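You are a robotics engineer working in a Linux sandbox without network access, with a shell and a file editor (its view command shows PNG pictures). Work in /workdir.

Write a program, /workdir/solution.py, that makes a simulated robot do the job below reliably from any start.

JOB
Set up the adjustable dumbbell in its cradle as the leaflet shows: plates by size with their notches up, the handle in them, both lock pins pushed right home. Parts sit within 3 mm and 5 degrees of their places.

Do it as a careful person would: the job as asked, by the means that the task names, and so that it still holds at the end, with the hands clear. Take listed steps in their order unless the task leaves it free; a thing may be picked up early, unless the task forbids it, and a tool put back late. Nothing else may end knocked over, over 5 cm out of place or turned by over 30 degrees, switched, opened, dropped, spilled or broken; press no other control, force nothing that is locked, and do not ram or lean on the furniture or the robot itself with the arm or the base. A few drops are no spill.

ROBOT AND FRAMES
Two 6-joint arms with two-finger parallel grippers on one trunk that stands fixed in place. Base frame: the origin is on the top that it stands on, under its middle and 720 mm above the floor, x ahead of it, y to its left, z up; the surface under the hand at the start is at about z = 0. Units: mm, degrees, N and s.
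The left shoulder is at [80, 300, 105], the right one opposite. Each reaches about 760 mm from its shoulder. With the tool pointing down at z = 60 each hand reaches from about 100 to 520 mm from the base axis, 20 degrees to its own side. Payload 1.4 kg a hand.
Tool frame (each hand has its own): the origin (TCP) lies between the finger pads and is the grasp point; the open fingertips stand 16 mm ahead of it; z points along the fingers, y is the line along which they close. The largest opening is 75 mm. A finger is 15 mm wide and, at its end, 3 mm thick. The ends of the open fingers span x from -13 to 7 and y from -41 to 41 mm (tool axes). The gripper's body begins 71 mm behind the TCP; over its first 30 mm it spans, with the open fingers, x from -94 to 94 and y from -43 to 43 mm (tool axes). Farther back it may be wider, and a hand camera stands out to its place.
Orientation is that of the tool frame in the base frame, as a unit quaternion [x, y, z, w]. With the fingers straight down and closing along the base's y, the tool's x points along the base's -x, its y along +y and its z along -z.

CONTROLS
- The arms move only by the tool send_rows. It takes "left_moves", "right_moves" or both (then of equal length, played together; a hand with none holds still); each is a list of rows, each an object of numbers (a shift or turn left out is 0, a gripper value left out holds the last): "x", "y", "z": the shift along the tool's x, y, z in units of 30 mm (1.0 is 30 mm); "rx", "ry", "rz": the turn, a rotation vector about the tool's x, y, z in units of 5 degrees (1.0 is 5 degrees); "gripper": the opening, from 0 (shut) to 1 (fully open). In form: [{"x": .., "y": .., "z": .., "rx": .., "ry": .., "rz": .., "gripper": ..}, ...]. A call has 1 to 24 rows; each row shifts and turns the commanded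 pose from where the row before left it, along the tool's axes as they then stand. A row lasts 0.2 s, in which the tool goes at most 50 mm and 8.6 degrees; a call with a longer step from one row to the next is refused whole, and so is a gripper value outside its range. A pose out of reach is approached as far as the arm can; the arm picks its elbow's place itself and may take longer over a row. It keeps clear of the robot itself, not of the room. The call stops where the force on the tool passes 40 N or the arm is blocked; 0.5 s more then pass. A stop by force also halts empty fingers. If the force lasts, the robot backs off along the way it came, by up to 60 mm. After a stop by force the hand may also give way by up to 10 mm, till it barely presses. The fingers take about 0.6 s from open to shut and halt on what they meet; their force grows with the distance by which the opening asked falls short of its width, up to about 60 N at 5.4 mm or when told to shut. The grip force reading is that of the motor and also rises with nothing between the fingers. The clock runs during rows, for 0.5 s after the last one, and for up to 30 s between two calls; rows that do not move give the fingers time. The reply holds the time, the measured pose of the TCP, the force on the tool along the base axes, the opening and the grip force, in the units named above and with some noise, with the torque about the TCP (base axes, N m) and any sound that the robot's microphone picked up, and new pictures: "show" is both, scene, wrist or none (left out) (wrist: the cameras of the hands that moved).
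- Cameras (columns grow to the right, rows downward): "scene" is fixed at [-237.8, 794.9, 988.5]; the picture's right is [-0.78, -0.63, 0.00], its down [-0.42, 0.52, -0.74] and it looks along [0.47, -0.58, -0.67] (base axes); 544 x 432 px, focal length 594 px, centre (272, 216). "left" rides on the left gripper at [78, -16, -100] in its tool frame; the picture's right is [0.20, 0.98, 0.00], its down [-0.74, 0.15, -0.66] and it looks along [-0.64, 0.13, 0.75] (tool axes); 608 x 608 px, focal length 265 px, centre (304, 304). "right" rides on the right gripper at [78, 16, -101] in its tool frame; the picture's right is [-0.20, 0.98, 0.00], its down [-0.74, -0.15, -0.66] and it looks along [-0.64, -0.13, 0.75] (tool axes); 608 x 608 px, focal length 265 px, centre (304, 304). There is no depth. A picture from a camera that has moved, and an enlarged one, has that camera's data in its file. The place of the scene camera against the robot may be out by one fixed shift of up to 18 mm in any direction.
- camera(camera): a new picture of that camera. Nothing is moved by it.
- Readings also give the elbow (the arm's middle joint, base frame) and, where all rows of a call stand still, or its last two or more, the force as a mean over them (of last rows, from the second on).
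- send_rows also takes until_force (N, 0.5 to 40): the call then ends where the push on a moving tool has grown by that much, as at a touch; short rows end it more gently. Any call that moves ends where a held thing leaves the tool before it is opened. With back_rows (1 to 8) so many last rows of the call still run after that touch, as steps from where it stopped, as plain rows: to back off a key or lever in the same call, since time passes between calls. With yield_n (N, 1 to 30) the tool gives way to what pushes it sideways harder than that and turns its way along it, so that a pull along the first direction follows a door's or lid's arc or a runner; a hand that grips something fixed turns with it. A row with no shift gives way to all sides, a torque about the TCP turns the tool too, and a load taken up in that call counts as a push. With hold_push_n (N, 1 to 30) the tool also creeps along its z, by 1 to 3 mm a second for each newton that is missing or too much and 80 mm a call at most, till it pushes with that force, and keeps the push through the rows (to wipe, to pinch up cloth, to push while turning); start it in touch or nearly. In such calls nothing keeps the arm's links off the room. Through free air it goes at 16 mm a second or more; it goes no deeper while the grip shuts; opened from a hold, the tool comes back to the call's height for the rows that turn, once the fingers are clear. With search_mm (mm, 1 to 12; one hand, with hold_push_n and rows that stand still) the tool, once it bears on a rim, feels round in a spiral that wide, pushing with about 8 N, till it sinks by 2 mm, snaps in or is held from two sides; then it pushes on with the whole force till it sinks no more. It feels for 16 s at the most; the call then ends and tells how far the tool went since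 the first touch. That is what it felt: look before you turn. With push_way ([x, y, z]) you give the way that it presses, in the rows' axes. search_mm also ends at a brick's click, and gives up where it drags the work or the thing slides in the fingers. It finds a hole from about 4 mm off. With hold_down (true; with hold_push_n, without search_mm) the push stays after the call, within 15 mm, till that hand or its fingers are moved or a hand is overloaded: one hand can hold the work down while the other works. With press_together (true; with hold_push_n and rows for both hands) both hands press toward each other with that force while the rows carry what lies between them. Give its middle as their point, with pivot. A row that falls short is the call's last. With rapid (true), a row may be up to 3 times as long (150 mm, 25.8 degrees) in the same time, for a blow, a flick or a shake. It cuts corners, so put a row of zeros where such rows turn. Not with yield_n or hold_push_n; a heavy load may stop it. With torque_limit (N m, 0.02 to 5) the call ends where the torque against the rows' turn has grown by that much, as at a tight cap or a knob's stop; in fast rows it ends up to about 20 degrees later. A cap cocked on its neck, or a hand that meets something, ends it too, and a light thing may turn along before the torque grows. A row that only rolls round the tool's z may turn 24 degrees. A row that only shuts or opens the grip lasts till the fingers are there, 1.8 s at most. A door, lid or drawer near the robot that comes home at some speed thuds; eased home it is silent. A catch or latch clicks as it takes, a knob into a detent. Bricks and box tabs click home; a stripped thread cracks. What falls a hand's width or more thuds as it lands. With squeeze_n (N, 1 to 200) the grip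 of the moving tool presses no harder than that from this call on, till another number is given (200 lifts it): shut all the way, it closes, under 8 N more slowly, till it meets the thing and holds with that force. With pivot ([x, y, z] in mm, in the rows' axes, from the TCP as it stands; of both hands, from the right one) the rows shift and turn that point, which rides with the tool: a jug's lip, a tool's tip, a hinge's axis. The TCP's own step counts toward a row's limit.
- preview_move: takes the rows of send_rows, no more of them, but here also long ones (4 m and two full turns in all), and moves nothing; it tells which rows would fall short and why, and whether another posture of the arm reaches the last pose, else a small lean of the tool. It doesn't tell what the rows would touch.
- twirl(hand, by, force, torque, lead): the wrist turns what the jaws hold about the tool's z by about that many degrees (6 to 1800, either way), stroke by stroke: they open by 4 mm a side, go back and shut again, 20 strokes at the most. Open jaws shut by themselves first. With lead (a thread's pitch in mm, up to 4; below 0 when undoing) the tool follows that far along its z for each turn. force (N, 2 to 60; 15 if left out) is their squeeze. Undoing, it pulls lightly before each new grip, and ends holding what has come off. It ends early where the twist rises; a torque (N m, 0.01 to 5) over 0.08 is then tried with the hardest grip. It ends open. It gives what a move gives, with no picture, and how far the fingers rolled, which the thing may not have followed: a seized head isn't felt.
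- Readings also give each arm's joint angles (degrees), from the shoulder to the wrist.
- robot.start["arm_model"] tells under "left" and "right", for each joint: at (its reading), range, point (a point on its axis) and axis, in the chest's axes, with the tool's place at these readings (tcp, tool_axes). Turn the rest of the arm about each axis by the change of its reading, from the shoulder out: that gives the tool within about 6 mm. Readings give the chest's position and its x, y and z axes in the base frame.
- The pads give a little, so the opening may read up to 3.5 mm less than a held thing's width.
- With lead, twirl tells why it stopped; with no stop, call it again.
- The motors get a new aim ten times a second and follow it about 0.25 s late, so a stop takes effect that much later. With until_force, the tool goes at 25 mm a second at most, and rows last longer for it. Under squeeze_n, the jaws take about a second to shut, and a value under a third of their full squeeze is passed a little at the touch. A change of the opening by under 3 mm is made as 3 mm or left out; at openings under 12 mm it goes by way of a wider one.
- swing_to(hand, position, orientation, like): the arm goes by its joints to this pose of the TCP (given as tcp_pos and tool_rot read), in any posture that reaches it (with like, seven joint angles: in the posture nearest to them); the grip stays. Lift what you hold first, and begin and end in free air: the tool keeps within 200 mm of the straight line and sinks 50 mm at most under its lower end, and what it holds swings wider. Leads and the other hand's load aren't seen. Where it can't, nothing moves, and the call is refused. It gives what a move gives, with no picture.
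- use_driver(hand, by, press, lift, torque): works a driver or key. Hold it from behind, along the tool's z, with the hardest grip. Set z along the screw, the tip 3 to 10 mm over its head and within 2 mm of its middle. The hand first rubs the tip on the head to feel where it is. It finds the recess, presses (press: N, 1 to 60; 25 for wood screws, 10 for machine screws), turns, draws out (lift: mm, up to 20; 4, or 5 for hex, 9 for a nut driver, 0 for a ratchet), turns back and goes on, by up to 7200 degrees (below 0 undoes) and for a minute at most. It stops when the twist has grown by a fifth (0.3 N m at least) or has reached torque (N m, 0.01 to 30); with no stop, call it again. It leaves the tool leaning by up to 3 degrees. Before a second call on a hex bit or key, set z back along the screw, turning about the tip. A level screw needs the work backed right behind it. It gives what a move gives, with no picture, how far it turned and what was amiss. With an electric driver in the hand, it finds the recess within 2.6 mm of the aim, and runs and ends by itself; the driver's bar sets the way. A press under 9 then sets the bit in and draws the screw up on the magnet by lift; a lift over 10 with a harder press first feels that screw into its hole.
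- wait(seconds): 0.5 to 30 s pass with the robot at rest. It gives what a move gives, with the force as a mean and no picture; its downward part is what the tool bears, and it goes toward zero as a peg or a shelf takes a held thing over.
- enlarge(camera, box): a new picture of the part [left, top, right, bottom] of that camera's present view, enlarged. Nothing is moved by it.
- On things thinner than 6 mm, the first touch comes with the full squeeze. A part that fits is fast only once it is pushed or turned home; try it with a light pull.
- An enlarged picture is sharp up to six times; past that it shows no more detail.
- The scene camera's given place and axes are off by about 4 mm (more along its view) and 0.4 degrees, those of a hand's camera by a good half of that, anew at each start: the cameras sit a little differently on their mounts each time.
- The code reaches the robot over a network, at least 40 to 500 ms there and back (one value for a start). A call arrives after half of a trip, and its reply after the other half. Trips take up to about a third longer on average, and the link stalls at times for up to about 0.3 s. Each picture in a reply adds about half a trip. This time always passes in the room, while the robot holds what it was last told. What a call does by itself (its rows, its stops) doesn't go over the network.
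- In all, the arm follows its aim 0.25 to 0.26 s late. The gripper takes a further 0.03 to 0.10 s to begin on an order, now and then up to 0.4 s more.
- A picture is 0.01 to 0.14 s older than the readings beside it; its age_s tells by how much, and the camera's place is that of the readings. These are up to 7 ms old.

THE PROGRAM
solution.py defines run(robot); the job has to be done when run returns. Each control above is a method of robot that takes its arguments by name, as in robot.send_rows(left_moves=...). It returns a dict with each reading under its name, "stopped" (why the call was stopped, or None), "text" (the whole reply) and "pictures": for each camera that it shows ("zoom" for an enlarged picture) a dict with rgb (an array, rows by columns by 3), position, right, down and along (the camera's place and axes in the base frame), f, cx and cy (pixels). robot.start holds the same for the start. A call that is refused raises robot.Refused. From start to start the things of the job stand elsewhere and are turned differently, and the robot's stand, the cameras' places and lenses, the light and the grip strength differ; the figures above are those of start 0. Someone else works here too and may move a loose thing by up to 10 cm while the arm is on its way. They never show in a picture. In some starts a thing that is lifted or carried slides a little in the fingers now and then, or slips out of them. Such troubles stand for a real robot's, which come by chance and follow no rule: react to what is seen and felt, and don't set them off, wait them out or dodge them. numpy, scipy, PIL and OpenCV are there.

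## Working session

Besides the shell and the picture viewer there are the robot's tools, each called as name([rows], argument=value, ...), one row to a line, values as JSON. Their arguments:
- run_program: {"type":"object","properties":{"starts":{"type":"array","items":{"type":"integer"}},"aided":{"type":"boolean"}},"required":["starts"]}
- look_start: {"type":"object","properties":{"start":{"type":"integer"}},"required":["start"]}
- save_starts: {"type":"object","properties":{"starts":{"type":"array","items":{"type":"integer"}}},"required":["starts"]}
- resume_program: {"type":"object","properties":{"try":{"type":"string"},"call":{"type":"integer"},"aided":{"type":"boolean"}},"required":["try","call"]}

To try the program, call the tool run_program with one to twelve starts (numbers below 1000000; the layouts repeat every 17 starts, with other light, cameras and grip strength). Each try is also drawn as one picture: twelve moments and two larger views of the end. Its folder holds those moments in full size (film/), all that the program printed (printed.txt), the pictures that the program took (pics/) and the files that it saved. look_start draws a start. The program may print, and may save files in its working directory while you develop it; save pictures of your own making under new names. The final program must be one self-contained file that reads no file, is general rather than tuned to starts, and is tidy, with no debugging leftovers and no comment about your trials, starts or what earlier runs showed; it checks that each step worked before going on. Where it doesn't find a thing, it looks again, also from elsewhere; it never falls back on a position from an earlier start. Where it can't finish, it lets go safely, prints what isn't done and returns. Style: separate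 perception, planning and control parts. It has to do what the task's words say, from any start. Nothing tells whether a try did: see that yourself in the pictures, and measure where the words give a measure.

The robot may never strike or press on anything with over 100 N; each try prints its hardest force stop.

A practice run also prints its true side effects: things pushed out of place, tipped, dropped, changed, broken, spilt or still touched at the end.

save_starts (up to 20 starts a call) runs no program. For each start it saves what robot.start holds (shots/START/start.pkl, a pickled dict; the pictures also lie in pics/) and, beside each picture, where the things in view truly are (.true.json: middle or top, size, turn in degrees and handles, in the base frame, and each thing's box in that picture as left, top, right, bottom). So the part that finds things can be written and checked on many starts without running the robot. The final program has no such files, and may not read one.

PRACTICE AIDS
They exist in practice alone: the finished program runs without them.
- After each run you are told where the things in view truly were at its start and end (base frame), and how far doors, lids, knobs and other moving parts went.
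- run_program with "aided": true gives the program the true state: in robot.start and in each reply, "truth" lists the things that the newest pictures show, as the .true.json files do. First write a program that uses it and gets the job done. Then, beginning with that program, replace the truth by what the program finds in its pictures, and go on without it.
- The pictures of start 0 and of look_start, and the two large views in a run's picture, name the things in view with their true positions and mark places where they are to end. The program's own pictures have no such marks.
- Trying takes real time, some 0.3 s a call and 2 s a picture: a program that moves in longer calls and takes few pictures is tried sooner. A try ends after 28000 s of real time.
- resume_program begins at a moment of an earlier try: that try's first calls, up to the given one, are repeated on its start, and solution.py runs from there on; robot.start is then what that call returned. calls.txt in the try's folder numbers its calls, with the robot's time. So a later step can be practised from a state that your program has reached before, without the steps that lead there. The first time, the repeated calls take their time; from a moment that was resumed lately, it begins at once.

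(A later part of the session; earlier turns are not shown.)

View /workdir/pics/m.png

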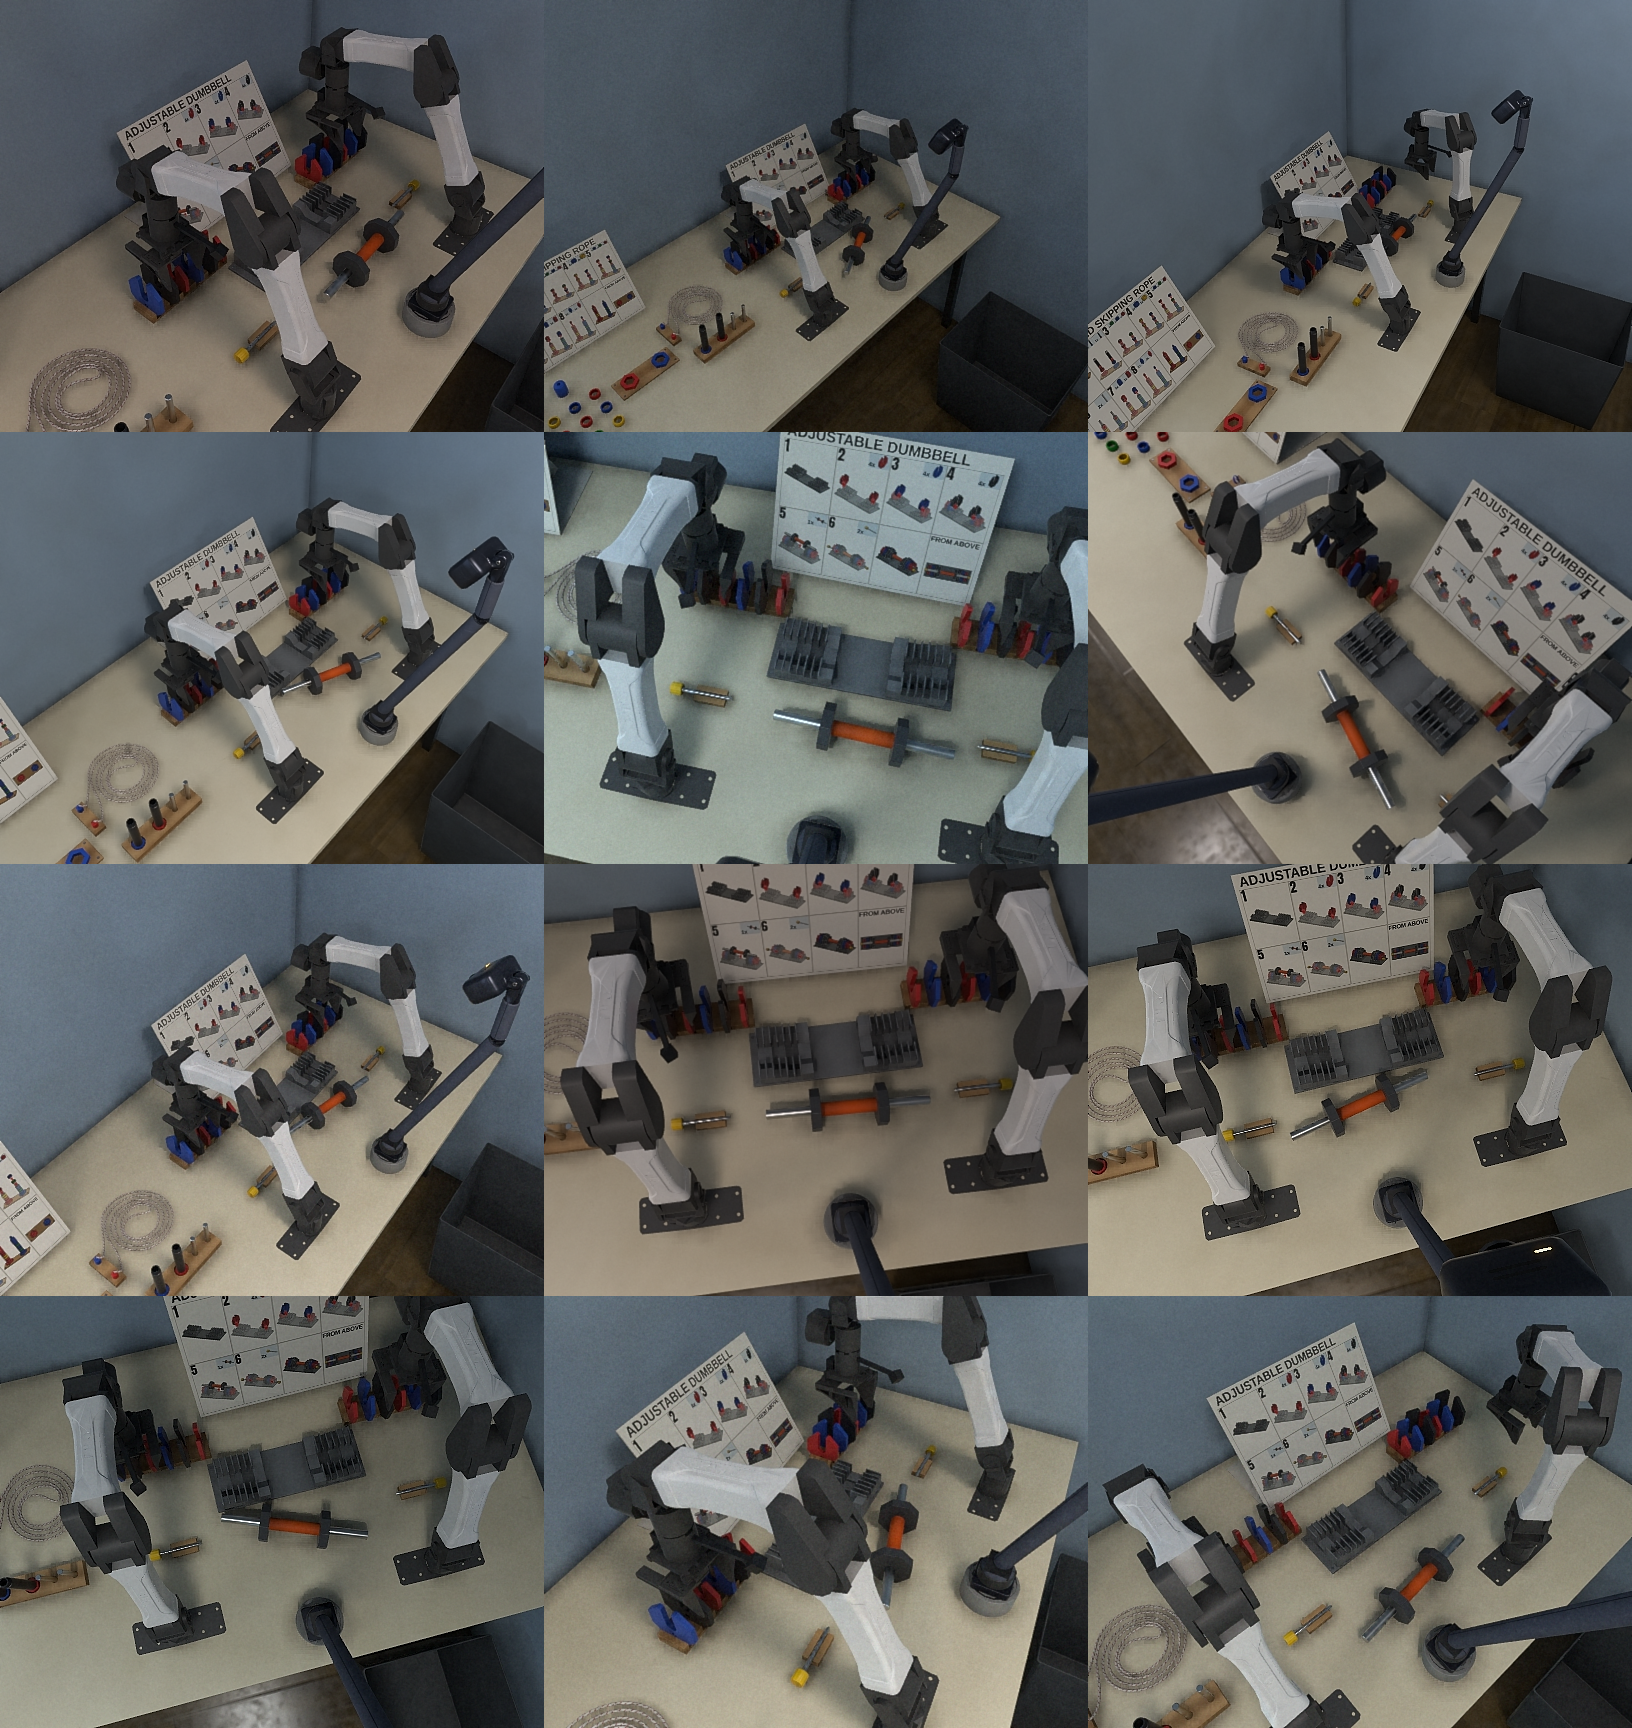

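```bash
cd /workdir; python3 -c "
import json,pickle
for s in range(17):
    th={}
    for c in ['scene','left','right']:
        for t in json.load(open(f'shots/{s}/pics/000_{c}.true.json'))['things']:
            th[(t['name'],tuple(t.get('centre',t.get('top',()))))]=t
    d=pickle.load(open(f'shots/{s}/start.pkl','rb'))
    print('---',s, d['pictures']['scene']['position'],d['pictures']['scene']['f'],d['pictures']['left']['f'],d['pictures']['right']['f'],d['left_tcp_pos'],d['right_tcp_pos'])
    pl=sorted([t for t in th.values() if 'plate' in t['name']],key=lambda t:t['centre'][1])
    print('  ',' '.join('%s(%d,%d,%d)'%(t['name'][0],*t['centre'][:2],t['yaw']) for t in pl))
    for t in th.values():
        if 'plate' not in t['name'] and 'steel' not in t['name']: print('  ',{k:v for k,v in t.items() if k not in ('box','foot_top_z')})
"
cat > solution.py <<'E'
def run(robot):
    p=robot.start['pictures']['scene']
    robot.enlarge(camera='scene',box=[225,0,475,180])
    robot.enlarge(camera='scene',box=[230,10,350,100])
    robot.enlarge(camera='scene',box=[350,20,470,110])
    robot.enlarge(camera='scene',box=[225,70,345,160])
    robot.enlarge(camera='scene',box=[340,90,460,180])
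    robot.enlarge(camera='scene',box=[215,175,425,330])
    robot.enlarge(camera='scene',box=[215,175,325,265])
    robot.enlarge(camera='scene',box=[320,195,430,285])
    robot.enlarge(camera='scene',box=[115,230,205,300])
    robot.enlarge(camera='scene',box=[220,255,320,330])
    robot.enlarge(camera='scene',box=[150,120,260,200])
E
```

```text
--- 0 [-237.8  794.9  988.5] 593.5 264.7 264.7 [393.9, 295.8, 113.6] [397.8, -295.4, 118.9]
   l(455,-390,-90) m(455,-352,-90) s(455,-314,-90) l(455,-276,-90) m(455,-238,-90) s(455,-200,-90) s(455,160,-90) l(455,198,-90) m(455,236,-90) s(455,274,-90) l(455,312,-90) m(455,350,-90)
   {'name': 'lock pin', 'centre': [230.0, 268.0, 12.0], 'size': [24.0, 24.0, 118.0], 'yaw': -1.0, 'tilt': 90}
   {'name': 'lock pin', 'centre': [230.0, -308.0, 12.0], 'size': [24.0, 24.0, 118.0], 'yaw': -179.0, 'tilt': 90}
   {'name': 'dumbbell handle', 'centre': [182.0, -49.0, 40.0], 'size': [324.0, 80.0, 80.0], 'yaw': -88.0, 'tilt': 0}
--- 1 [-815.5 1257.9 1542.3] 593.5 264.7 264.7 [395.6, 295.2, 105.9] [398.6, -294.8, 121.1]
   l(455,-390,-90) m(455,-352,-90) s(455,-314,-90) l(455,-276,-90) m(455,-238,-90) s(455,-200,-90) s(455,160,-90) l(455,198,-90) m(455,236,-90) s(455,274,-90) l(455,312,-90) m(455,350,-90)
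   {'name': 'lock pin', 'centre': [230.0, 268.0, 12.0], 'size': [24.0, 24.0, 118.0], 'yaw': -1.0, 'tilt': 90}
   {'name': 'lock pin', 'centre': [230.0, -308.0, 12.0], 'size': [24.0, 24.0, 118.0], 'yaw': -179.0, 'tilt': 90}
   {'name': 'dumbbell handle', 'centre': [189.0, -31.0, 40.0], 'size': [324.0, 80.0, 80.0], 'yaw': -65.0, 'tilt': 0}
--- 2 [-441.1 1576.3 1355.9] 593.5 264.7 264.7 [396.8, 295.3, 113.0] [262.1, -473.9, 118.3]
   l(455,-440,-90) m(455,-402,-90) s(455,-364,-90) l(455,-326,-90) m(455,-288,-90) s(455,-250,-90) s(455,110,-90) l(455,148,-90) m(455,186,-90) s(455,224,-90) l(455,262,-90) m(455,300,-90)
   {'name': 'lock pin', 'centre': [230.0, 218.0, 12.0], 'size': [24.0, 24.0, 118.0], 'yaw': -1.0, 'tilt': 90}
   {'name': 'lock pin', 'centre': [230.0, -358.0, 12.0], 'size': [24.0, 24.0, 118.0], 'yaw': -179.0, 'tilt': 90}
   {'name': 'dumbbell handle', 'centre': [249.0, -92.0, 40.0], 'size': [324.0, 80.0, 80.0], 'yaw': 87.0, 'tilt': 0}
--- 3 [-407.2  892.3 1385. ] 593.5 264.7 264.7 [398.6, 295.1, 111.3] [397.0, -295.1, 119.4]
   l(455,-390,-90) m(455,-352,-90) s(455,-314,-90) l(455,-276,-90) m(455,-238,-90) s(455,-200,-90) s(455,160,-90) l(455,198,-90) m(455,236,-90) s(455,274,-90) l(455,312,-90) m(455,350,-90)
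   {'name': 'lock pin', 'centre': [230.0, 268.0, 12.0], 'size': [24.0, 24.0, 118.0], 'yaw': -1.0, 'tilt': 90}
   {'name': 'lock pin', 'centre': [230.0, -308.0, 12.0], 'size': [24.0, 24.0, 118.0], 'yaw': -179.0, 'tilt': 90}
   {'name': 'dumbbell handle', 'centre': [203.0, -51.0, 40.0], 'size': [324.0, 80.0, 80.0], 'yaw': 68.0, 'tilt': 0}
--- 4 [-103.4   -9.6 1007.5] 554.2 264.7 264.7 [395.4, 295.1, 113.6] [395.6, -296.0, 120.8]
   l(455,-390,-90) m(455,-352,-90) s(455,-314,-90) l(455,-276,-90) m(455,-238,-90) s(455,-200,-90) s(455,160,-90) l(455,198,-90) m(455,236,-90) s(455,274,-90) l(455,312,-90) m(455,350,-90)
   {'name': 'lock pin', 'centre': [230.0, 268.0, 12.0], 'size': [24.0, 24.0, 118.0], 'yaw': -1.0, 'tilt': 90}
   {'name': 'lock pin', 'centre': [230.0, -308.0, 12.0], 'size': [24.0, 24.0, 118.0], 'yaw': -179.0, 'tilt': 90}
   {'name': 'dumbbell handle', 'centre': [202.0, -42.0, 40.0], 'size': [324.0, 80.0, 80.0], 'yaw': -92.0, 'tilt': 0}
--- 5 [  43.9 -216.2 1034.5] 477.2 264.7 264.7 [398.0, 295.2, 120.1] [395.4, -295.5, 125.7]
   l(455,-390,-90) m(455,-352,-90) s(455,-314,-90) l(455,-276,-90) m(455,-238,-90) s(455,-200,-90) s(455,160,-90) l(455,198,-90) m(455,236,-90) s(455,274,-90) l(455,312,-90) m(455,350,-90)
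   {'name': 'lock pin', 'centre': [230.0, 268.0, 12.0], 'size': [24.0, 24.0, 118.0], 'yaw': -1.0, 'tilt': 90}
   {'name': 'lock pin', 'centre': [230.0, -308.0, 12.0], 'size': [24.0, 24.0, 118.0], 'yaw': -179.0, 'tilt': 90}
   {'name': 'dumbbell handle', 'centre': [175.0, -45.0, 40.0], 'size': [324.0, 80.0, 80.0], 'yaw': -105.0, 'tilt': 0}
   {'name': 'white rope cord', 'centre': [417.0, 565.0, 3.0], 'corners': [[346.0, 500.0, 2.0], [472.0, 488.0, 2.0], [496.0, 604.0, 2.0], [345.0, 695.0, 36.0]], 'top_z': 36.0}
--- 6 [-315.9  969.7 1368.7] 593.5 264.7 264.7 [397.1, 294.6, 112.5] [396.6, -295.4, 118.7]
   l(455,-390,-90) m(455,-352,-90) s(455,-314,-90) l(455,-276,-90) m(455,-238,-90) s(455,-200,-90) s(455,160,-90) l(455,198,-90) m(455,236,-90) s(455,274,-90) l(455,312,-90) m(455,350,-90)
   {'name': 'lock pin', 'centre': [230.0, 268.0, 12.0], 'size': [24.0, 24.0, 118.0], 'yaw': -1.0, 'tilt': 90}
   {'name': 'lock pin', 'centre': [230.0, -308.0, 12.0], 'size': [24.0, 24.0, 118.0], 'yaw': -179.0, 'tilt': 90}
   {'name': 'dumbbell handle', 'centre': [224.0, -39.0, 40.0], 'size': [324.0, 80.0, 80.0], 'yaw': 78.0, 'tilt': 0}
--- 7 [ -31.5   63.2 1031.2] 513.1 264.7 264.7 [398.5, 295.2, 119.4] [397.1, -295.7, 119.4]
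   l(455,-390,-90) m(455,-352,-90) s(455,-314,-90) l(455,-276,-90) m(455,-238,-90) s(455,-200,-90) s(455,160,-90) l(455,198,-90) m(455,236,-90) s(455,274,-90) l(455,312,-90) m(455,350,-90)
   {'name': 'lock pin', 'centre': [230.0, 268.0, 12.0], 'size': [24.0, 24.0, 118.0], 'yaw': -1.0, 'tilt': 90}
   {'name': 'lock pin', 'centre': [230.0, -308.0, 12.0], 'size': [24.0, 24.0, 118.0], 'yaw': -179.0, 'tilt': 90}
   {'name': 'dumbbell handle', 'centre': [215.0, -26.0, 40.0], 'size': [324.0, 80.0, 80.0], 'yaw': -92.0, 'tilt': 0}
--- 8 [ -54.8   89.  1022.7] 468.5 264.7 264.7 [396.9, 295.3, 120.6] [399.5, -295.4, 126.4]
   l(455,-390,-90) m(455,-352,-90) s(455,-314,-90) l(455,-276,-90) m(455,-238,-90) s(455,-200,-90) s(455,160,-90) l(455,198,-90) m(455,236,-90) s(455,274,-90) l(455,312,-90) m(455,350,-90)
   {'name': 'lock pin', 'centre': [230.0, 268.0, 12.0], 'size': [24.0, 24.0, 118.0], 'yaw': -1.0, 'tilt': 90}
   {'name': 'lock pin', 'centre': [230.0, -308.0, 12.0], 'size': [24.0, 24.0, 118.0], 'yaw': -179.0, 'tilt': 90}
   {'name': 'dumbbell handle', 'centre': [217.0, 23.0, 40.0], 'size': [324.0, 80.0, 80.0], 'yaw': -79.0, 'tilt': 0}
--- 9 [  53.2   88.2 1052.5] 458.0 264.7 264.7 [398.2, 295.0, 106.9] [398.5, -294.6, 126.8]
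   l(455,-390,-90) m(455,-352,-90) s(455,-314,-90) l(455,-276,-90) m(455,-238,-90) s(455,-200,-90) s(455,160,-90) l(455,198,-90) m(455,236,-90) s(455,274,-90) l(455,312,-90) m(455,350,-90)
   {'name': 'lock pin', 'centre': [230.0, 268.0, 12.0], 'size': [24.0, 24.0, 118.0], 'yaw': -1.0, 'tilt': 90}
   {'name': 'lock pin', 'centre': [230.0, -308.0, 12.0], 'size': [24.0, 24.0, 118.0], 'yaw': -179.0, 'tilt': 90}
   {'name': 'dumbbell handle', 'centre': [210.0, 0.0, 40.0], 'size': [324.0, 80.0, 80.0], 'yaw': -111.0, 'tilt': 0}
--- 10 [ 35.3 613.3 780. ] 479.4 264.7 264.7 [397.1, 295.0, 113.4] [397.6, -295.3, 119.3]
   l(455,-390,-90) m(455,-352,-90) s(455,-314,-90) l(455,-276,-90) m(455,-238,-90) s(455,-200,-90) s(455,160,-90) l(455,198,-90) m(455,236,-90) s(455,274,-90) l(455,312,-90) m(455,350,-90)
   {'name': 'lock pin', 'centre': [230.0, 268.0, 12.0], 'size': [24.0, 24.0, 118.0], 'yaw': -1.0, 'tilt': 90}
   {'name': 'lock pin', 'centre': [230.0, -308.0, 12.0], 'size': [24.0, 24.0, 118.0], 'yaw': -179.0, 'tilt': 90}
   {'name': 'dumbbell handle', 'centre': [196.0, -13.0, 40.0], 'size': [324.0, 80.0, 80.0], 'yaw': 105.0, 'tilt': 0}
   {'name': 'white rope cord', 'centre': [417.0, 565.0, 3.0], 'corners': [[346.0, 500.0, 2.0], [472.0, 488.0, 2.0], [496.0, 604.0, 2.0], [345.0, 695.0, 36.0]], 'top_z': 36.0}
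--- 11 [-98.  316.9 904.2] 444.1 264.7 264.7 [397.7, 295.1, 109.0] [240.0, -494.3, 122.0]
   l(455,-490,-90) m(455,-452,-90) s(455,-414,-90) l(455,-376,-90) m(455,-338,-90) s(455,-300,-90) s(455,60,-90) l(455,98,-90) m(455,136,-90) s(455,174,-90) l(455,212,-90) m(455,250,-90)
   {'name': 'lock pin', 'centre': [230.0, 168.0, 12.0], 'size': [24.0, 24.0, 118.0], 'yaw': -1.0, 'tilt': 90}
   {'name': 'lock pin', 'centre': [230.0, -408.0, 12.0], 'size': [24.0, 24.0, 118.0], 'yaw': -179.0, 'tilt': 90}
   {'name': 'dumbbell handle', 'centre': [140.0, -50.0, 40.0], 'size': [324.0, 80.0, 80.0], 'yaw': 96.0, 'tilt': 0}
   {'name': 'white rope cord', 'centre': [417.0, 465.0, 3.0], 'corners': [[346.0, 400.0, 2.0], [472.0, 388.0, 2.0], [496.0, 504.0, 2.0], [345.0, 595.0, 36.0]], 'top_z': 36.0}
--- 12 [  50.6   65.9 1055.5] 495.2 264.7 264.7 [397.3, 295.2, 113.3] [398.3, -294.7, 119.4]
   l(455,-390,-90) m(455,-352,-90) s(455,-314,-90) l(455,-276,-90) m(455,-238,-90) s(455,-200,-90) s(455,160,-90) l(455,198,-90) m(455,236,-90) s(455,274,-90) l(455,312,-90) m(455,350,-90)
   {'name': 'lock pin', 'centre': [230.0, 268.0, 12.0], 'size': [24.0, 24.0, 118.0], 'yaw': -1.0, 'tilt': 90}
   {'name': 'lock pin', 'centre': [230.0, -308.0, 12.0], 'size': [24.0, 24.0, 118.0], 'yaw': -179.0, 'tilt': 90}
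   {'name': 'dumbbell handle', 'centre': [163.0, -16.0, 40.0], 'size': [324.0, 80.0, 80.0], 'yaw': -95.0, 'tilt': 0}
--- 13 [  42.9  119.1 1046.6] 440.2 264.7 264.7 [397.5, 295.0, 109.5] [399.0, -295.1, 118.6]
   l(455,-390,-90) m(455,-352,-90) s(455,-314,-90) l(455,-276,-90) m(455,-238,-90) s(455,-200,-90) s(455,160,-90) l(455,198,-90) m(455,236,-90) s(455,274,-90) l(455,312,-90) m(455,350,-90)
   {'name': 'lock pin', 'centre': [230.0, 268.0, 12.0], 'size': [24.0, 24.0, 118.0], 'yaw': -1.0, 'tilt': 90}
   {'name': 'lock pin', 'centre': [230.0, -308.0, 12.0], 'size': [24.0, 24.0, 118.0], 'yaw': -179.0, 'tilt': 90}
   {'name': 'dumbbell handle', 'centre': [182.0, -30.0, 40.0], 'size': [324.0, 80.0, 80.0], 'yaw': -107.0, 'tilt': 0}
--- 14 [3.0000e-01 1.2240e+02 1.0349e+03] 439.9 264.7 264.7 [395.8, 295.8, 112.8] [397.3, -295.6, 118.7]
   l(455,-390,-90) m(455,-352,-90) s(455,-314,-90) l(455,-276,-90) m(455,-238,-90) s(455,-200,-90) s(455,160,-90) l(455,198,-90) m(455,236,-90) s(455,274,-90) l(455,312,-90) m(455,350,-90)
   {'name': 'lock pin', 'centre': [230.0, 268.0, 12.0], 'size': [24.0, 24.0, 118.0], 'yaw': -1.0, 'tilt': 90}
   {'name': 'lock pin', 'centre': [230.0, -308.0, 12.0], 'size': [24.0, 24.0, 118.0], 'yaw': -179.0, 'tilt': 90}
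   {'name': 'dumbbell handle', 'centre': [138.0, -9.0, 40.0], 'size': [324.0, 80.0, 80.0], 'yaw': 96.0, 'tilt': 0}
--- 15 [  -8.1   75.2 1038.4] 481.5 264.7 264.7 [396.4, 295.2, 112.2] [397.4, -296.0, 119.0]
   l(455,-390,-90) m(455,-352,-90) s(455,-314,-90) l(455,-276,-90) m(455,-238,-90) s(455,-200,-90) s(455,160,-90) l(455,198,-90) m(455,236,-90) s(455,274,-90) l(455,312,-90) m(455,350,-90)
   {'name': 'lock pin', 'centre': [230.0, 268.0, 12.0], 'size': [24.0, 24.0, 118.0], 'yaw': -1.0, 'tilt': 90}
   {'name': 'lock pin', 'centre': [230.0, -308.0, 12.0], 'size': [24.0, 24.0, 118.0], 'yaw': -179.0, 'tilt': 90}
   {'name': 'dumbbell handle', 'centre': [148.0, -12.0, 40.0], 'size': [324.0, 80.0, 80.0], 'yaw': -82.0, 'tilt': 0}
--- 16 [ 105.6   34.5 1069.1] 476.8 264.7 264.7 [397.6, 295.8, 113.0] [397.4, -295.4, 119.2]
   l(455,-390,-90) m(455,-352,-90) s(455,-314,-90) l(455,-276,-90) m(455,-238,-90) s(455,-200,-90) s(455,160,-90) l(455,198,-90) m(455,236,-90) s(455,274,-90) l(455,312,-90) m(455,350,-90)
   {'name': 'lock pin', 'centre': [230.0, 268.0, 12.0], 'size': [24.0, 24.0, 118.0], 'yaw': -1.0, 'tilt': 90}
   {'name': 'lock pin', 'centre': [230.0, -308.0, 12.0], 'size': [24.0, 24.0, 118.0], 'yaw': -179.0, 'tilt': 90}
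   {'name': 'dumbbell handle', 'centre': [229.0, -9.0, 40.0], 'size': [324.0, 80.0, 80.0], 'yaw': -94.0, 'tilt': 0}
```

run_program(starts=[4], aided=true)

```text
start 4: the program ran to its end; ended at 4 s after 11 calls; force stops 0; side effects: none; picture: runs/003_start4/film.png
truly, at the start (base frame, mm): large weight plate middle [455.0, 312.0, 57.0], turned -90.0 degrees; large weight plate middle [455.0, 198.0, 57.0], turned -90.0 degrees; medium weight plate middle [455.0, 350.0, 51.0], turned -90.0 degrees; medium weight plate middle [455.0, 236.0, 51.0], turned -90.0 degrees; small weight plate middle [455.0, 160.0, 45.0], turned -90.0 degrees; small weight plate middle [455.0, 274.0, 45.0], turned -90.0 degrees; lock pin middle [230.0, 268.0, 12.0], turned -1.0 degrees; large weight plate middle [455.0, -390.0, 57.0], turned -90.0 degrees; large weight plate middle [455.0, -276.0, 57.0], turned -90.0 degrees; medium weight plate middle [455.0, -238.0, 51.0], turned -90.0 degrees; medium weight plate middle [455.0, -352.0, 51.0], turned -90.0 degrees; small weight plate middle [455.0, -200.0, 45.0], turned -90.0 degrees; small weight plate middle [455.0, -314.0, 45.0], turned -90.0 degrees; lock pin middle [230.0, -308.0, 12.0], turned -179.0 degrees; dumbbell handle middle [202.0, -42.0, 40.0], turned -92.0 degrees; steel handle weight middle [230.0, 495.0, 50.0], turned -90.0 degrees
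truly, at the end (base frame, mm): large weight plate middle [455.0, 312.0, 57.0], turned -90.0 degrees; large weight plate middle [455.0, 198.0, 57.0], turned -90.0 degrees; medium weight plate middle [455.0, 350.0, 51.0], turned -90.0 degrees; medium weight plate middle [455.0, 236.0, 51.0], turned -90.0 degrees; small weight plate middle [455.0, 160.0, 45.0], turned -90.0 degrees; small weight plate middle [455.0, 274.0, 45.0], turned -90.0 degrees; lock pin middle [230.0, 268.0, 12.0], turned -1.0 degrees; large weight plate middle [455.0, -390.0, 57.0], turned -90.0 degrees; large weight plate middle [455.0, -276.0, 57.0], turned -90.0 degrees; medium weight plate middle [455.0, -238.0, 51.0], turned -90.0 degrees; medium weight plate middle [455.0, -352.0, 51.0], turned -90.0 degrees; small weight plate middle [455.0, -200.0, 45.0], turned -90.0 degrees; small weight plate middle [455.0, -314.0, 45.0], turned -90.0 degrees; lock pin middle [230.0, -308.0, 12.0], turned -179.0 degrees; dumbbell handle middle [202.0, -42.0, 40.0], turned -92.0 degrees; steel handle weight middle [230.0, 495.0, 50.0], turned -90.0 degrees
```

```bash
cd /workdir; ls -R runs/003_start4; cat runs/003_start4/calls.txt; cat runs/003_start4/printed.txt; python3 -c "
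import cv2,glob
for f in sorted(glob.glob('runs/003_start4/pics/*.png')): print(f,cv2.imread(f).shape)"
```

```text
runs/003_start4:
calls.txt
film
film.png
pics
printed.txt
solution.py

runs/003_start4/film:
00_0s.png
01_0s.png
02_0s.png
03_0s.png
04_0s.png
05_0s.png
06_4s.png
07_4s.png
08_4s.png
09_4s.png
10_4s.png
11_4s.png

runs/003_start4/pics:
000_left.json
000_left.png
000_right.json
000_right.png
000_scene.json
000_scene.png
001_zoom.json
001_zoom.png
002_zoom.json
002_zoom.png
003_zoom.json
003_zoom.png
004_zoom.json
004_zoom.png
005_zoom.json
005_zoom.png
006_zoom.json
006_zoom.png
007_zoom.json
007_zoom.png
008_zoom.json
008_zoom.png
009_zoom.json
009_zoom.png
010_zoom.json
010_zoom.png
011_zoom.json
011_zoom.png
1 0.1 s enlarge
2 0.5 s enlarge
3 0.8 s enlarge
4 1.2 s enlarge
5 1.5 s enlarge
6 1.9 s enlarge
7 2.2 s enlarge
8 2.5 s enlarge
9 3.1 s enlarge
10 3.4 s enlarge
11 3.8 s enlarge
runs/003_start4/pics/000_left.png (608, 608, 3)
runs/003_start4/pics/000_right.png (608, 608, 3)
runs/003_start4/pics/000_scene.png (432, 544, 3)
runs/003_start4/pics/001_zoom.png (432, 544, 3)
runs/003_start4/pics/002_zoom.png (432, 544, 3)
runs/003_start4/pics/003_zoom.png (432, 544, 3)
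runs/003_start4/pics/004_zoom.png (432, 544, 3)
runs/003_start4/pics/005_zoom.png (432, 544, 3)
runs/003_start4/pics/006_zoom.png (432, 544, 3)
runs/003_start4/pics/007_zoom.png (432, 544, 3)
runs/003_start4/pics/008_zoom.png (432, 544, 3)
runs/003_start4/pics/009_zoom.png (432, 544, 3)
runs/003_start4/pics/010_zoom.png (432, 544, 3)
runs/003_start4/pics/011_zoom.png (432, 544, 3)
```

View /workdir/runs/003_start4/film.png

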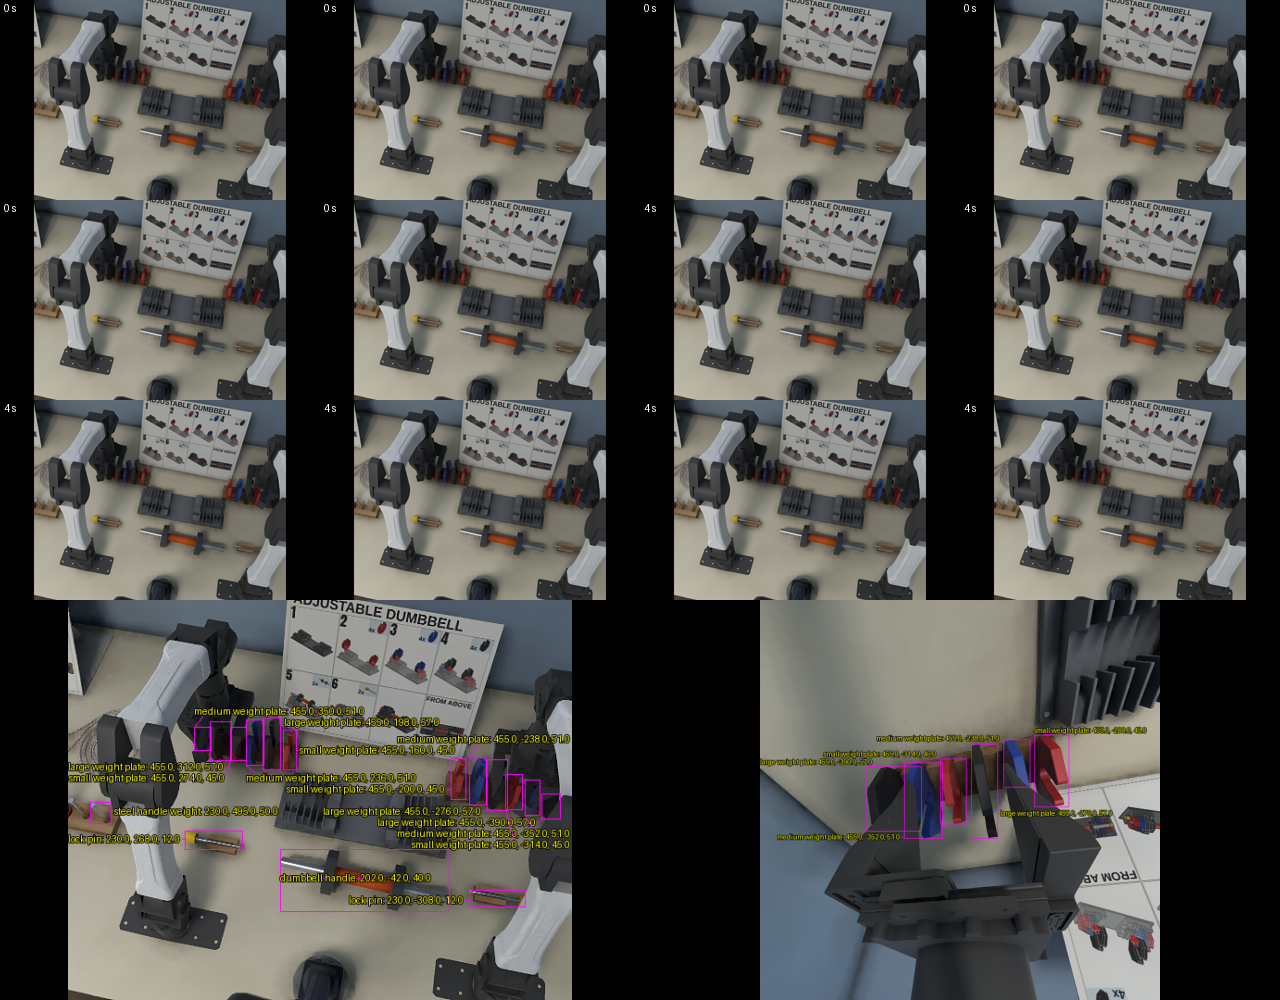

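```bash
cd /workdir; cat > mont.py <<'E'
import sys,cv2,numpy as np
def mont(files,out,cols=3,scale=1.0,label=True):
    ims=[]
    for f in files:
        im=cv2.imread(f) if isinstance(f,str) else f
        if scale!=1: im=cv2.resize(im,None,fx=scale,fy=scale,interpolation=cv2.INTER_AREA if scale<1 else cv2.INTER_CUBIC)
        if label and isinstance(f,str): cv2.putText(im,f.split('/')[-1],(3,14),0,0.45,(0,255,255),1)
        ims.append(im)
    h=max(i.shape[0] for i in ims); w=max(i.shape[1] for i in ims)
    rows=(len(ims)+cols-1)//cols
    M=np.zeros((rows*h,cols*w,3),np.uint8)
    for k,im in enumerate(ims): M[k//cols*h:k//cols*h+im.shape[0],k%cols*w:k%cols*w+im.shape[1]]=im
    cv2.imwrite(out,M)
if __name__=='__main__':
    mont(sys.argv[4:],sys.argv[1],int(sys.argv[2]),float(sys.argv[3]))
E
R=runs/003_start4/pics; python3 mont.py pics/m.png 2 1.4 $R/00[2345]_zoom.png;  python3 mont.py pics/m2.png 3 1 $R/00[6789]_zoom.png $R/01[01]_zoom.png; cat $R/002_zoom.json
```

```text
{"position": [-103.4, -9.6, 1007.5], "right": [0.1968, -0.9805, 0.0], "down": [-0.8812, -0.1768, -0.4385], "along": [0.4299, 0.0863, -0.8987], "f": 2512.6, "cx": 190.4, "cy": 945.9, "age_s": 0.041}
```

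View /workdir/pics/m.png

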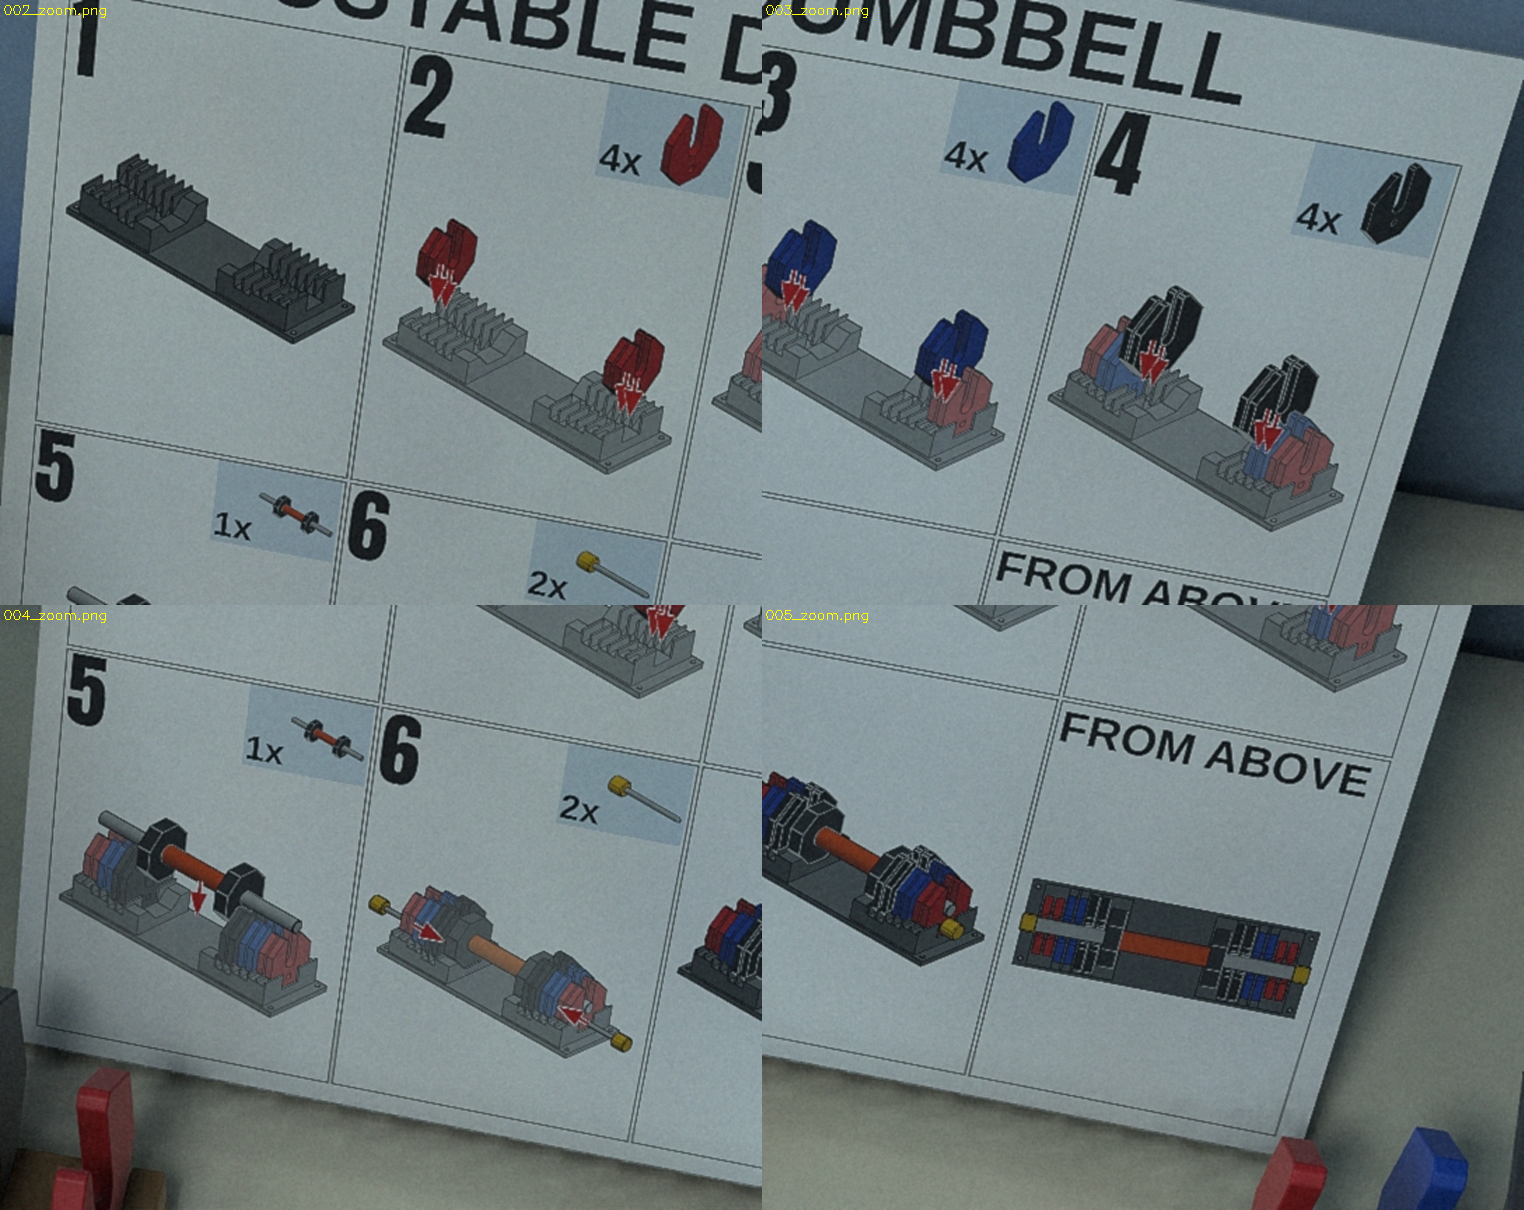

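View /workdir/pics/m2.png

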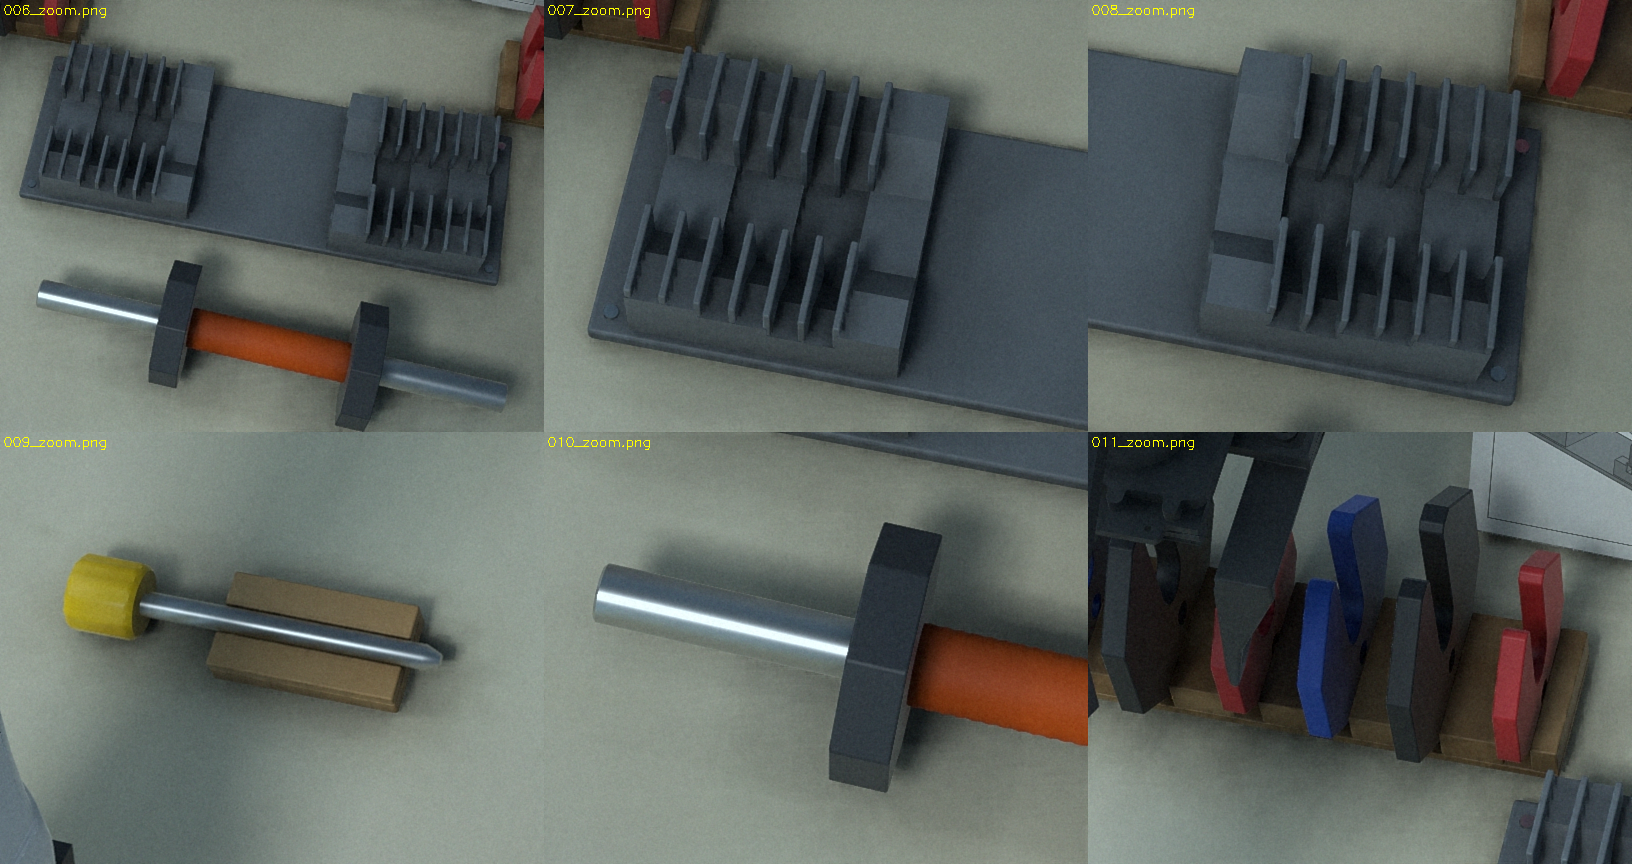

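```bash
cd /workdir; mkdir -p dev; cat > dev/kin.py <<'E'
import numpy as np,pickle
from scipy.spatial.transform import Rotation as Rot
from scipy.optimize import least_squares
class Kin:
    def __init__(s,m,chest=(0,0,105.)):
        s.at=np.array(m['at']);s.rng=np.array(m['range']);s.pt=np.array(m['point'])+chest;s.ax=np.array(m['axis'])
        s.tcp=np.array(m['tcp'])+chest;s.R=np.array(m['tool_axes']).T
        s.idx=[0,1,3,4,5,6]
    def fk(s,q):
        R=np.eye(3);t=np.zeros(3)
        for i in s.idx:
            Ri=Rot.from_rotvec(s.ax[i]/np.linalg.norm(s.ax[i])*np.radians(q[i]-s.at[i])).as_matrix()
            t=t+R@(s.pt[i]-Ri@s.pt[i]);R=R@Ri
        return R@s.tcp+t,R@s.R
    def ik(s,p,R,q0=None):
        q=s.at.copy() if q0 is None else np.array(q0,float)
        def f(x):
            q[s.idx]=x;pp,RR=s.fk(q)
            return np.r_[pp-p,Rot.from_matrix(RR@R.T).as_rotvec()*200]
        r=least_squares(f,q[s.idx])
        q[s.idx]=r.x
        return q,np.abs(r.fun).max(),np.min(np.minimum(q-s.rng[:,0],s.rng[:,1]-q)[s.idx])
DOWN=np.diag([-1.,1,-1])
def ori(yaw=0,pitch=0,roll=0):
    return Rot.from_euler('ZYX',[yaw,-pitch,roll],degrees=True).as_matrix()@DOWN
def load(s=4):
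    d=pickle.load(open(f'/workdir/shots/{s}/start.pkl','rb'))
    return {h:Kin(d['arm_model'][h]) for h in('left','right')}
E
cd dev; python3 -c "
from kin import *
np.set_printoptions(precision=1,suppress=True)
K=load()
for h,p,o in [('left',(455,350,100),(0,0)),('left',(455,350,130),(0,0)),('left',(455,60,130),(0,0)),('left',(455,60,130),(0,15)),('left',(330,60,170),(0,0)),('left',(330,60,170),(0,15)),('left',(330,-40,170),(0,0)),('left',(330,-40,170),(0,15)),('left',(330,130,170),(0,0)),('left',(330,130,200),(0,20)),('right',(455,-490,130),(0,0)),('right',(455,-490,130),(0,15)),('right',(330,-100,170),(0,0)),('right',(330,-260,170),(0,0)),('right',(200,-20,40),(90,0)),('right',(330,-20,160),(90,0)),('right',(330,-20,160),(-90,0)),('right',(140,0,40),(90,0)),('right',(140,0,40),(-90,0)),('right',(230,-355,15),(90,0)),('right',(330,-280,40),(90,0)),('left',(330,240,40),(-90,0)),('left',(330,160,40),(-90,0)),('left',(330,160,40),(90,0)),('left',(230,315,15),(-90,0))]:
    print(h,p,o,*K[h].ik(np.array(p),ori(*o)))
print(ori(0,15))
"
```

```text
left (455, 350, 100) (0, 0) [-6.5 40.7  0.  55.1 84.2 90.  -6.5] 1.1368683772161603e-13 3.7859145868306996
left (455, 350, 130) (0, 0) [-6.5 43.1  0.  44.  92.9 90.  -6.5] 1.1937117960769683e-12 -4.902192243831834
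left (455, 60, 130) (0, 0) [ 28.5  59.8   0.   13.8 101.7  89.8  29. ] 13.904724838410697 -13.703373721688507
left (455, 60, 130) (0, 15) [31.3 45.1  0.  39.6 82.5 97.7 30.4] 2.6716406864579767e-12 5.529532148329409
left (330, 60, 170) (0, 0) [37.4 30.9  0.  54.7 94.4 90.  37.4] 1.1368683772161603e-13 -6.418504055819
left (330, 60, 170) (0, 15) [41.7 17.8  0.  72.6 78.3 99.9 40.7] 3.126388037344441e-13 9.740336623524513
left (330, -40, 170) (0, 0) [ 47.1  54.5   0.   13.8 108.6  89.7  47.6] 8.592337813881052 -20.64562269301618
left (330, -40, 170) (0, 15) [ 51.6  41.9   0.   35.   93.6 101.7  50.6] 9.549694368615746e-12 -5.555455310726799
left (330, 130, 170) (0, 0) [28.4 20.3  0.  70.3 89.4 90.  28.4] 3.751665644813329e-12 -1.4342803884198077
left (330, 130, 200) (0, 20) [ 33.7   5.1   0.   81.6  76.5 101.   32.1] 1.212470124301035e-10 11.517135922126897
right (455, -490, 130) (0, 0) [-23.4  59.4   0.   13.8 104.9  90.1 -23.5] 6.00290195370152 -16.927907670491393
right (455, -490, 130) (0, 15) [-25.7  35.7   0.   55.5  75.2  83.6 -25. ] 3.012701199622825e-11 12.829517017493188
right (330, -100, 170) (0, 0) [32.5 24.2  0.  64.7 91.1 90.  32.5] 3.1582203519064933e-10 -3.054940451813735
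right (330, -260, 170) (0, 0) [ 7.3 10.6  0.  82.7 86.7 90.   7.2] 8.111555871437304e-10 1.3193457356935738
right (200, -20, 40) (90, 0) [ 66.6  20.2   0.  100.2  59.5  90.  -23.4] 1.1368683772161603e-13 28.46073766872925
right (330, -20, 160) (90, 0) [ 50.2  39.    0.   43.8  97.2  90.  -39.8] 1.4222223398974165e-10 -9.171512711605644
right (330, -20, 160) (-90, 0) [ 41.2  20.1   0.   72.9  87.   90.  131.2] 2.8251179173821583e-10 -13.164186098295033
right (140, 0, 40) (90, 0) [ 76.9  20.3   0.  100.2  59.6  90.  -13.1] 1.7053025658242404e-13 28.443662762107266
right (140, 0, 40) (-90, 0) [ 72.7   2.6   0.  121.7  55.7  90.  162.7] 7.418066161335446e-11 -44.66605145725691
right (230, -355, 15) (90, 0) [ -3.7 -17.8   0.  145.2  52.6  90.  -93.7] 1.9895196601282805e-13 24.320713269034627
right (330, -280, 40) (90, 0) [ 13.3   4.6   0.  119.6  55.8  90.  -76.7] 2.6489033189136535e-11 32.16537010288293
left (330, 240, 40) (-90, 0) [ 21.1   7.1   0.  116.8  56.1  90.  -68.9] 1.2960299500264227e-11 31.893527642760553
left (330, 160, 40) (-90, 0) [ 34.3  14.8   0.  107.4  57.7  90.  -55.7] 1.1368683772161603e-13 30.261620492320276
left (330, 160, 40) (90, 0) [ 19.6   6.5   0.  117.5  56.   90.  109.6] 1.6459361712317472e-13 8.421598818988969
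left (230, 315, 15) (-90, 0) [  9.7 -17.2   0.  144.8  52.4  90.  -80.3] 1.4519230262521887e-10 30.154476581578308
[[-1.   0.   0.3]
 [ 0.   1.   0. ]
 [-0.3  0.  -1. ]]
```

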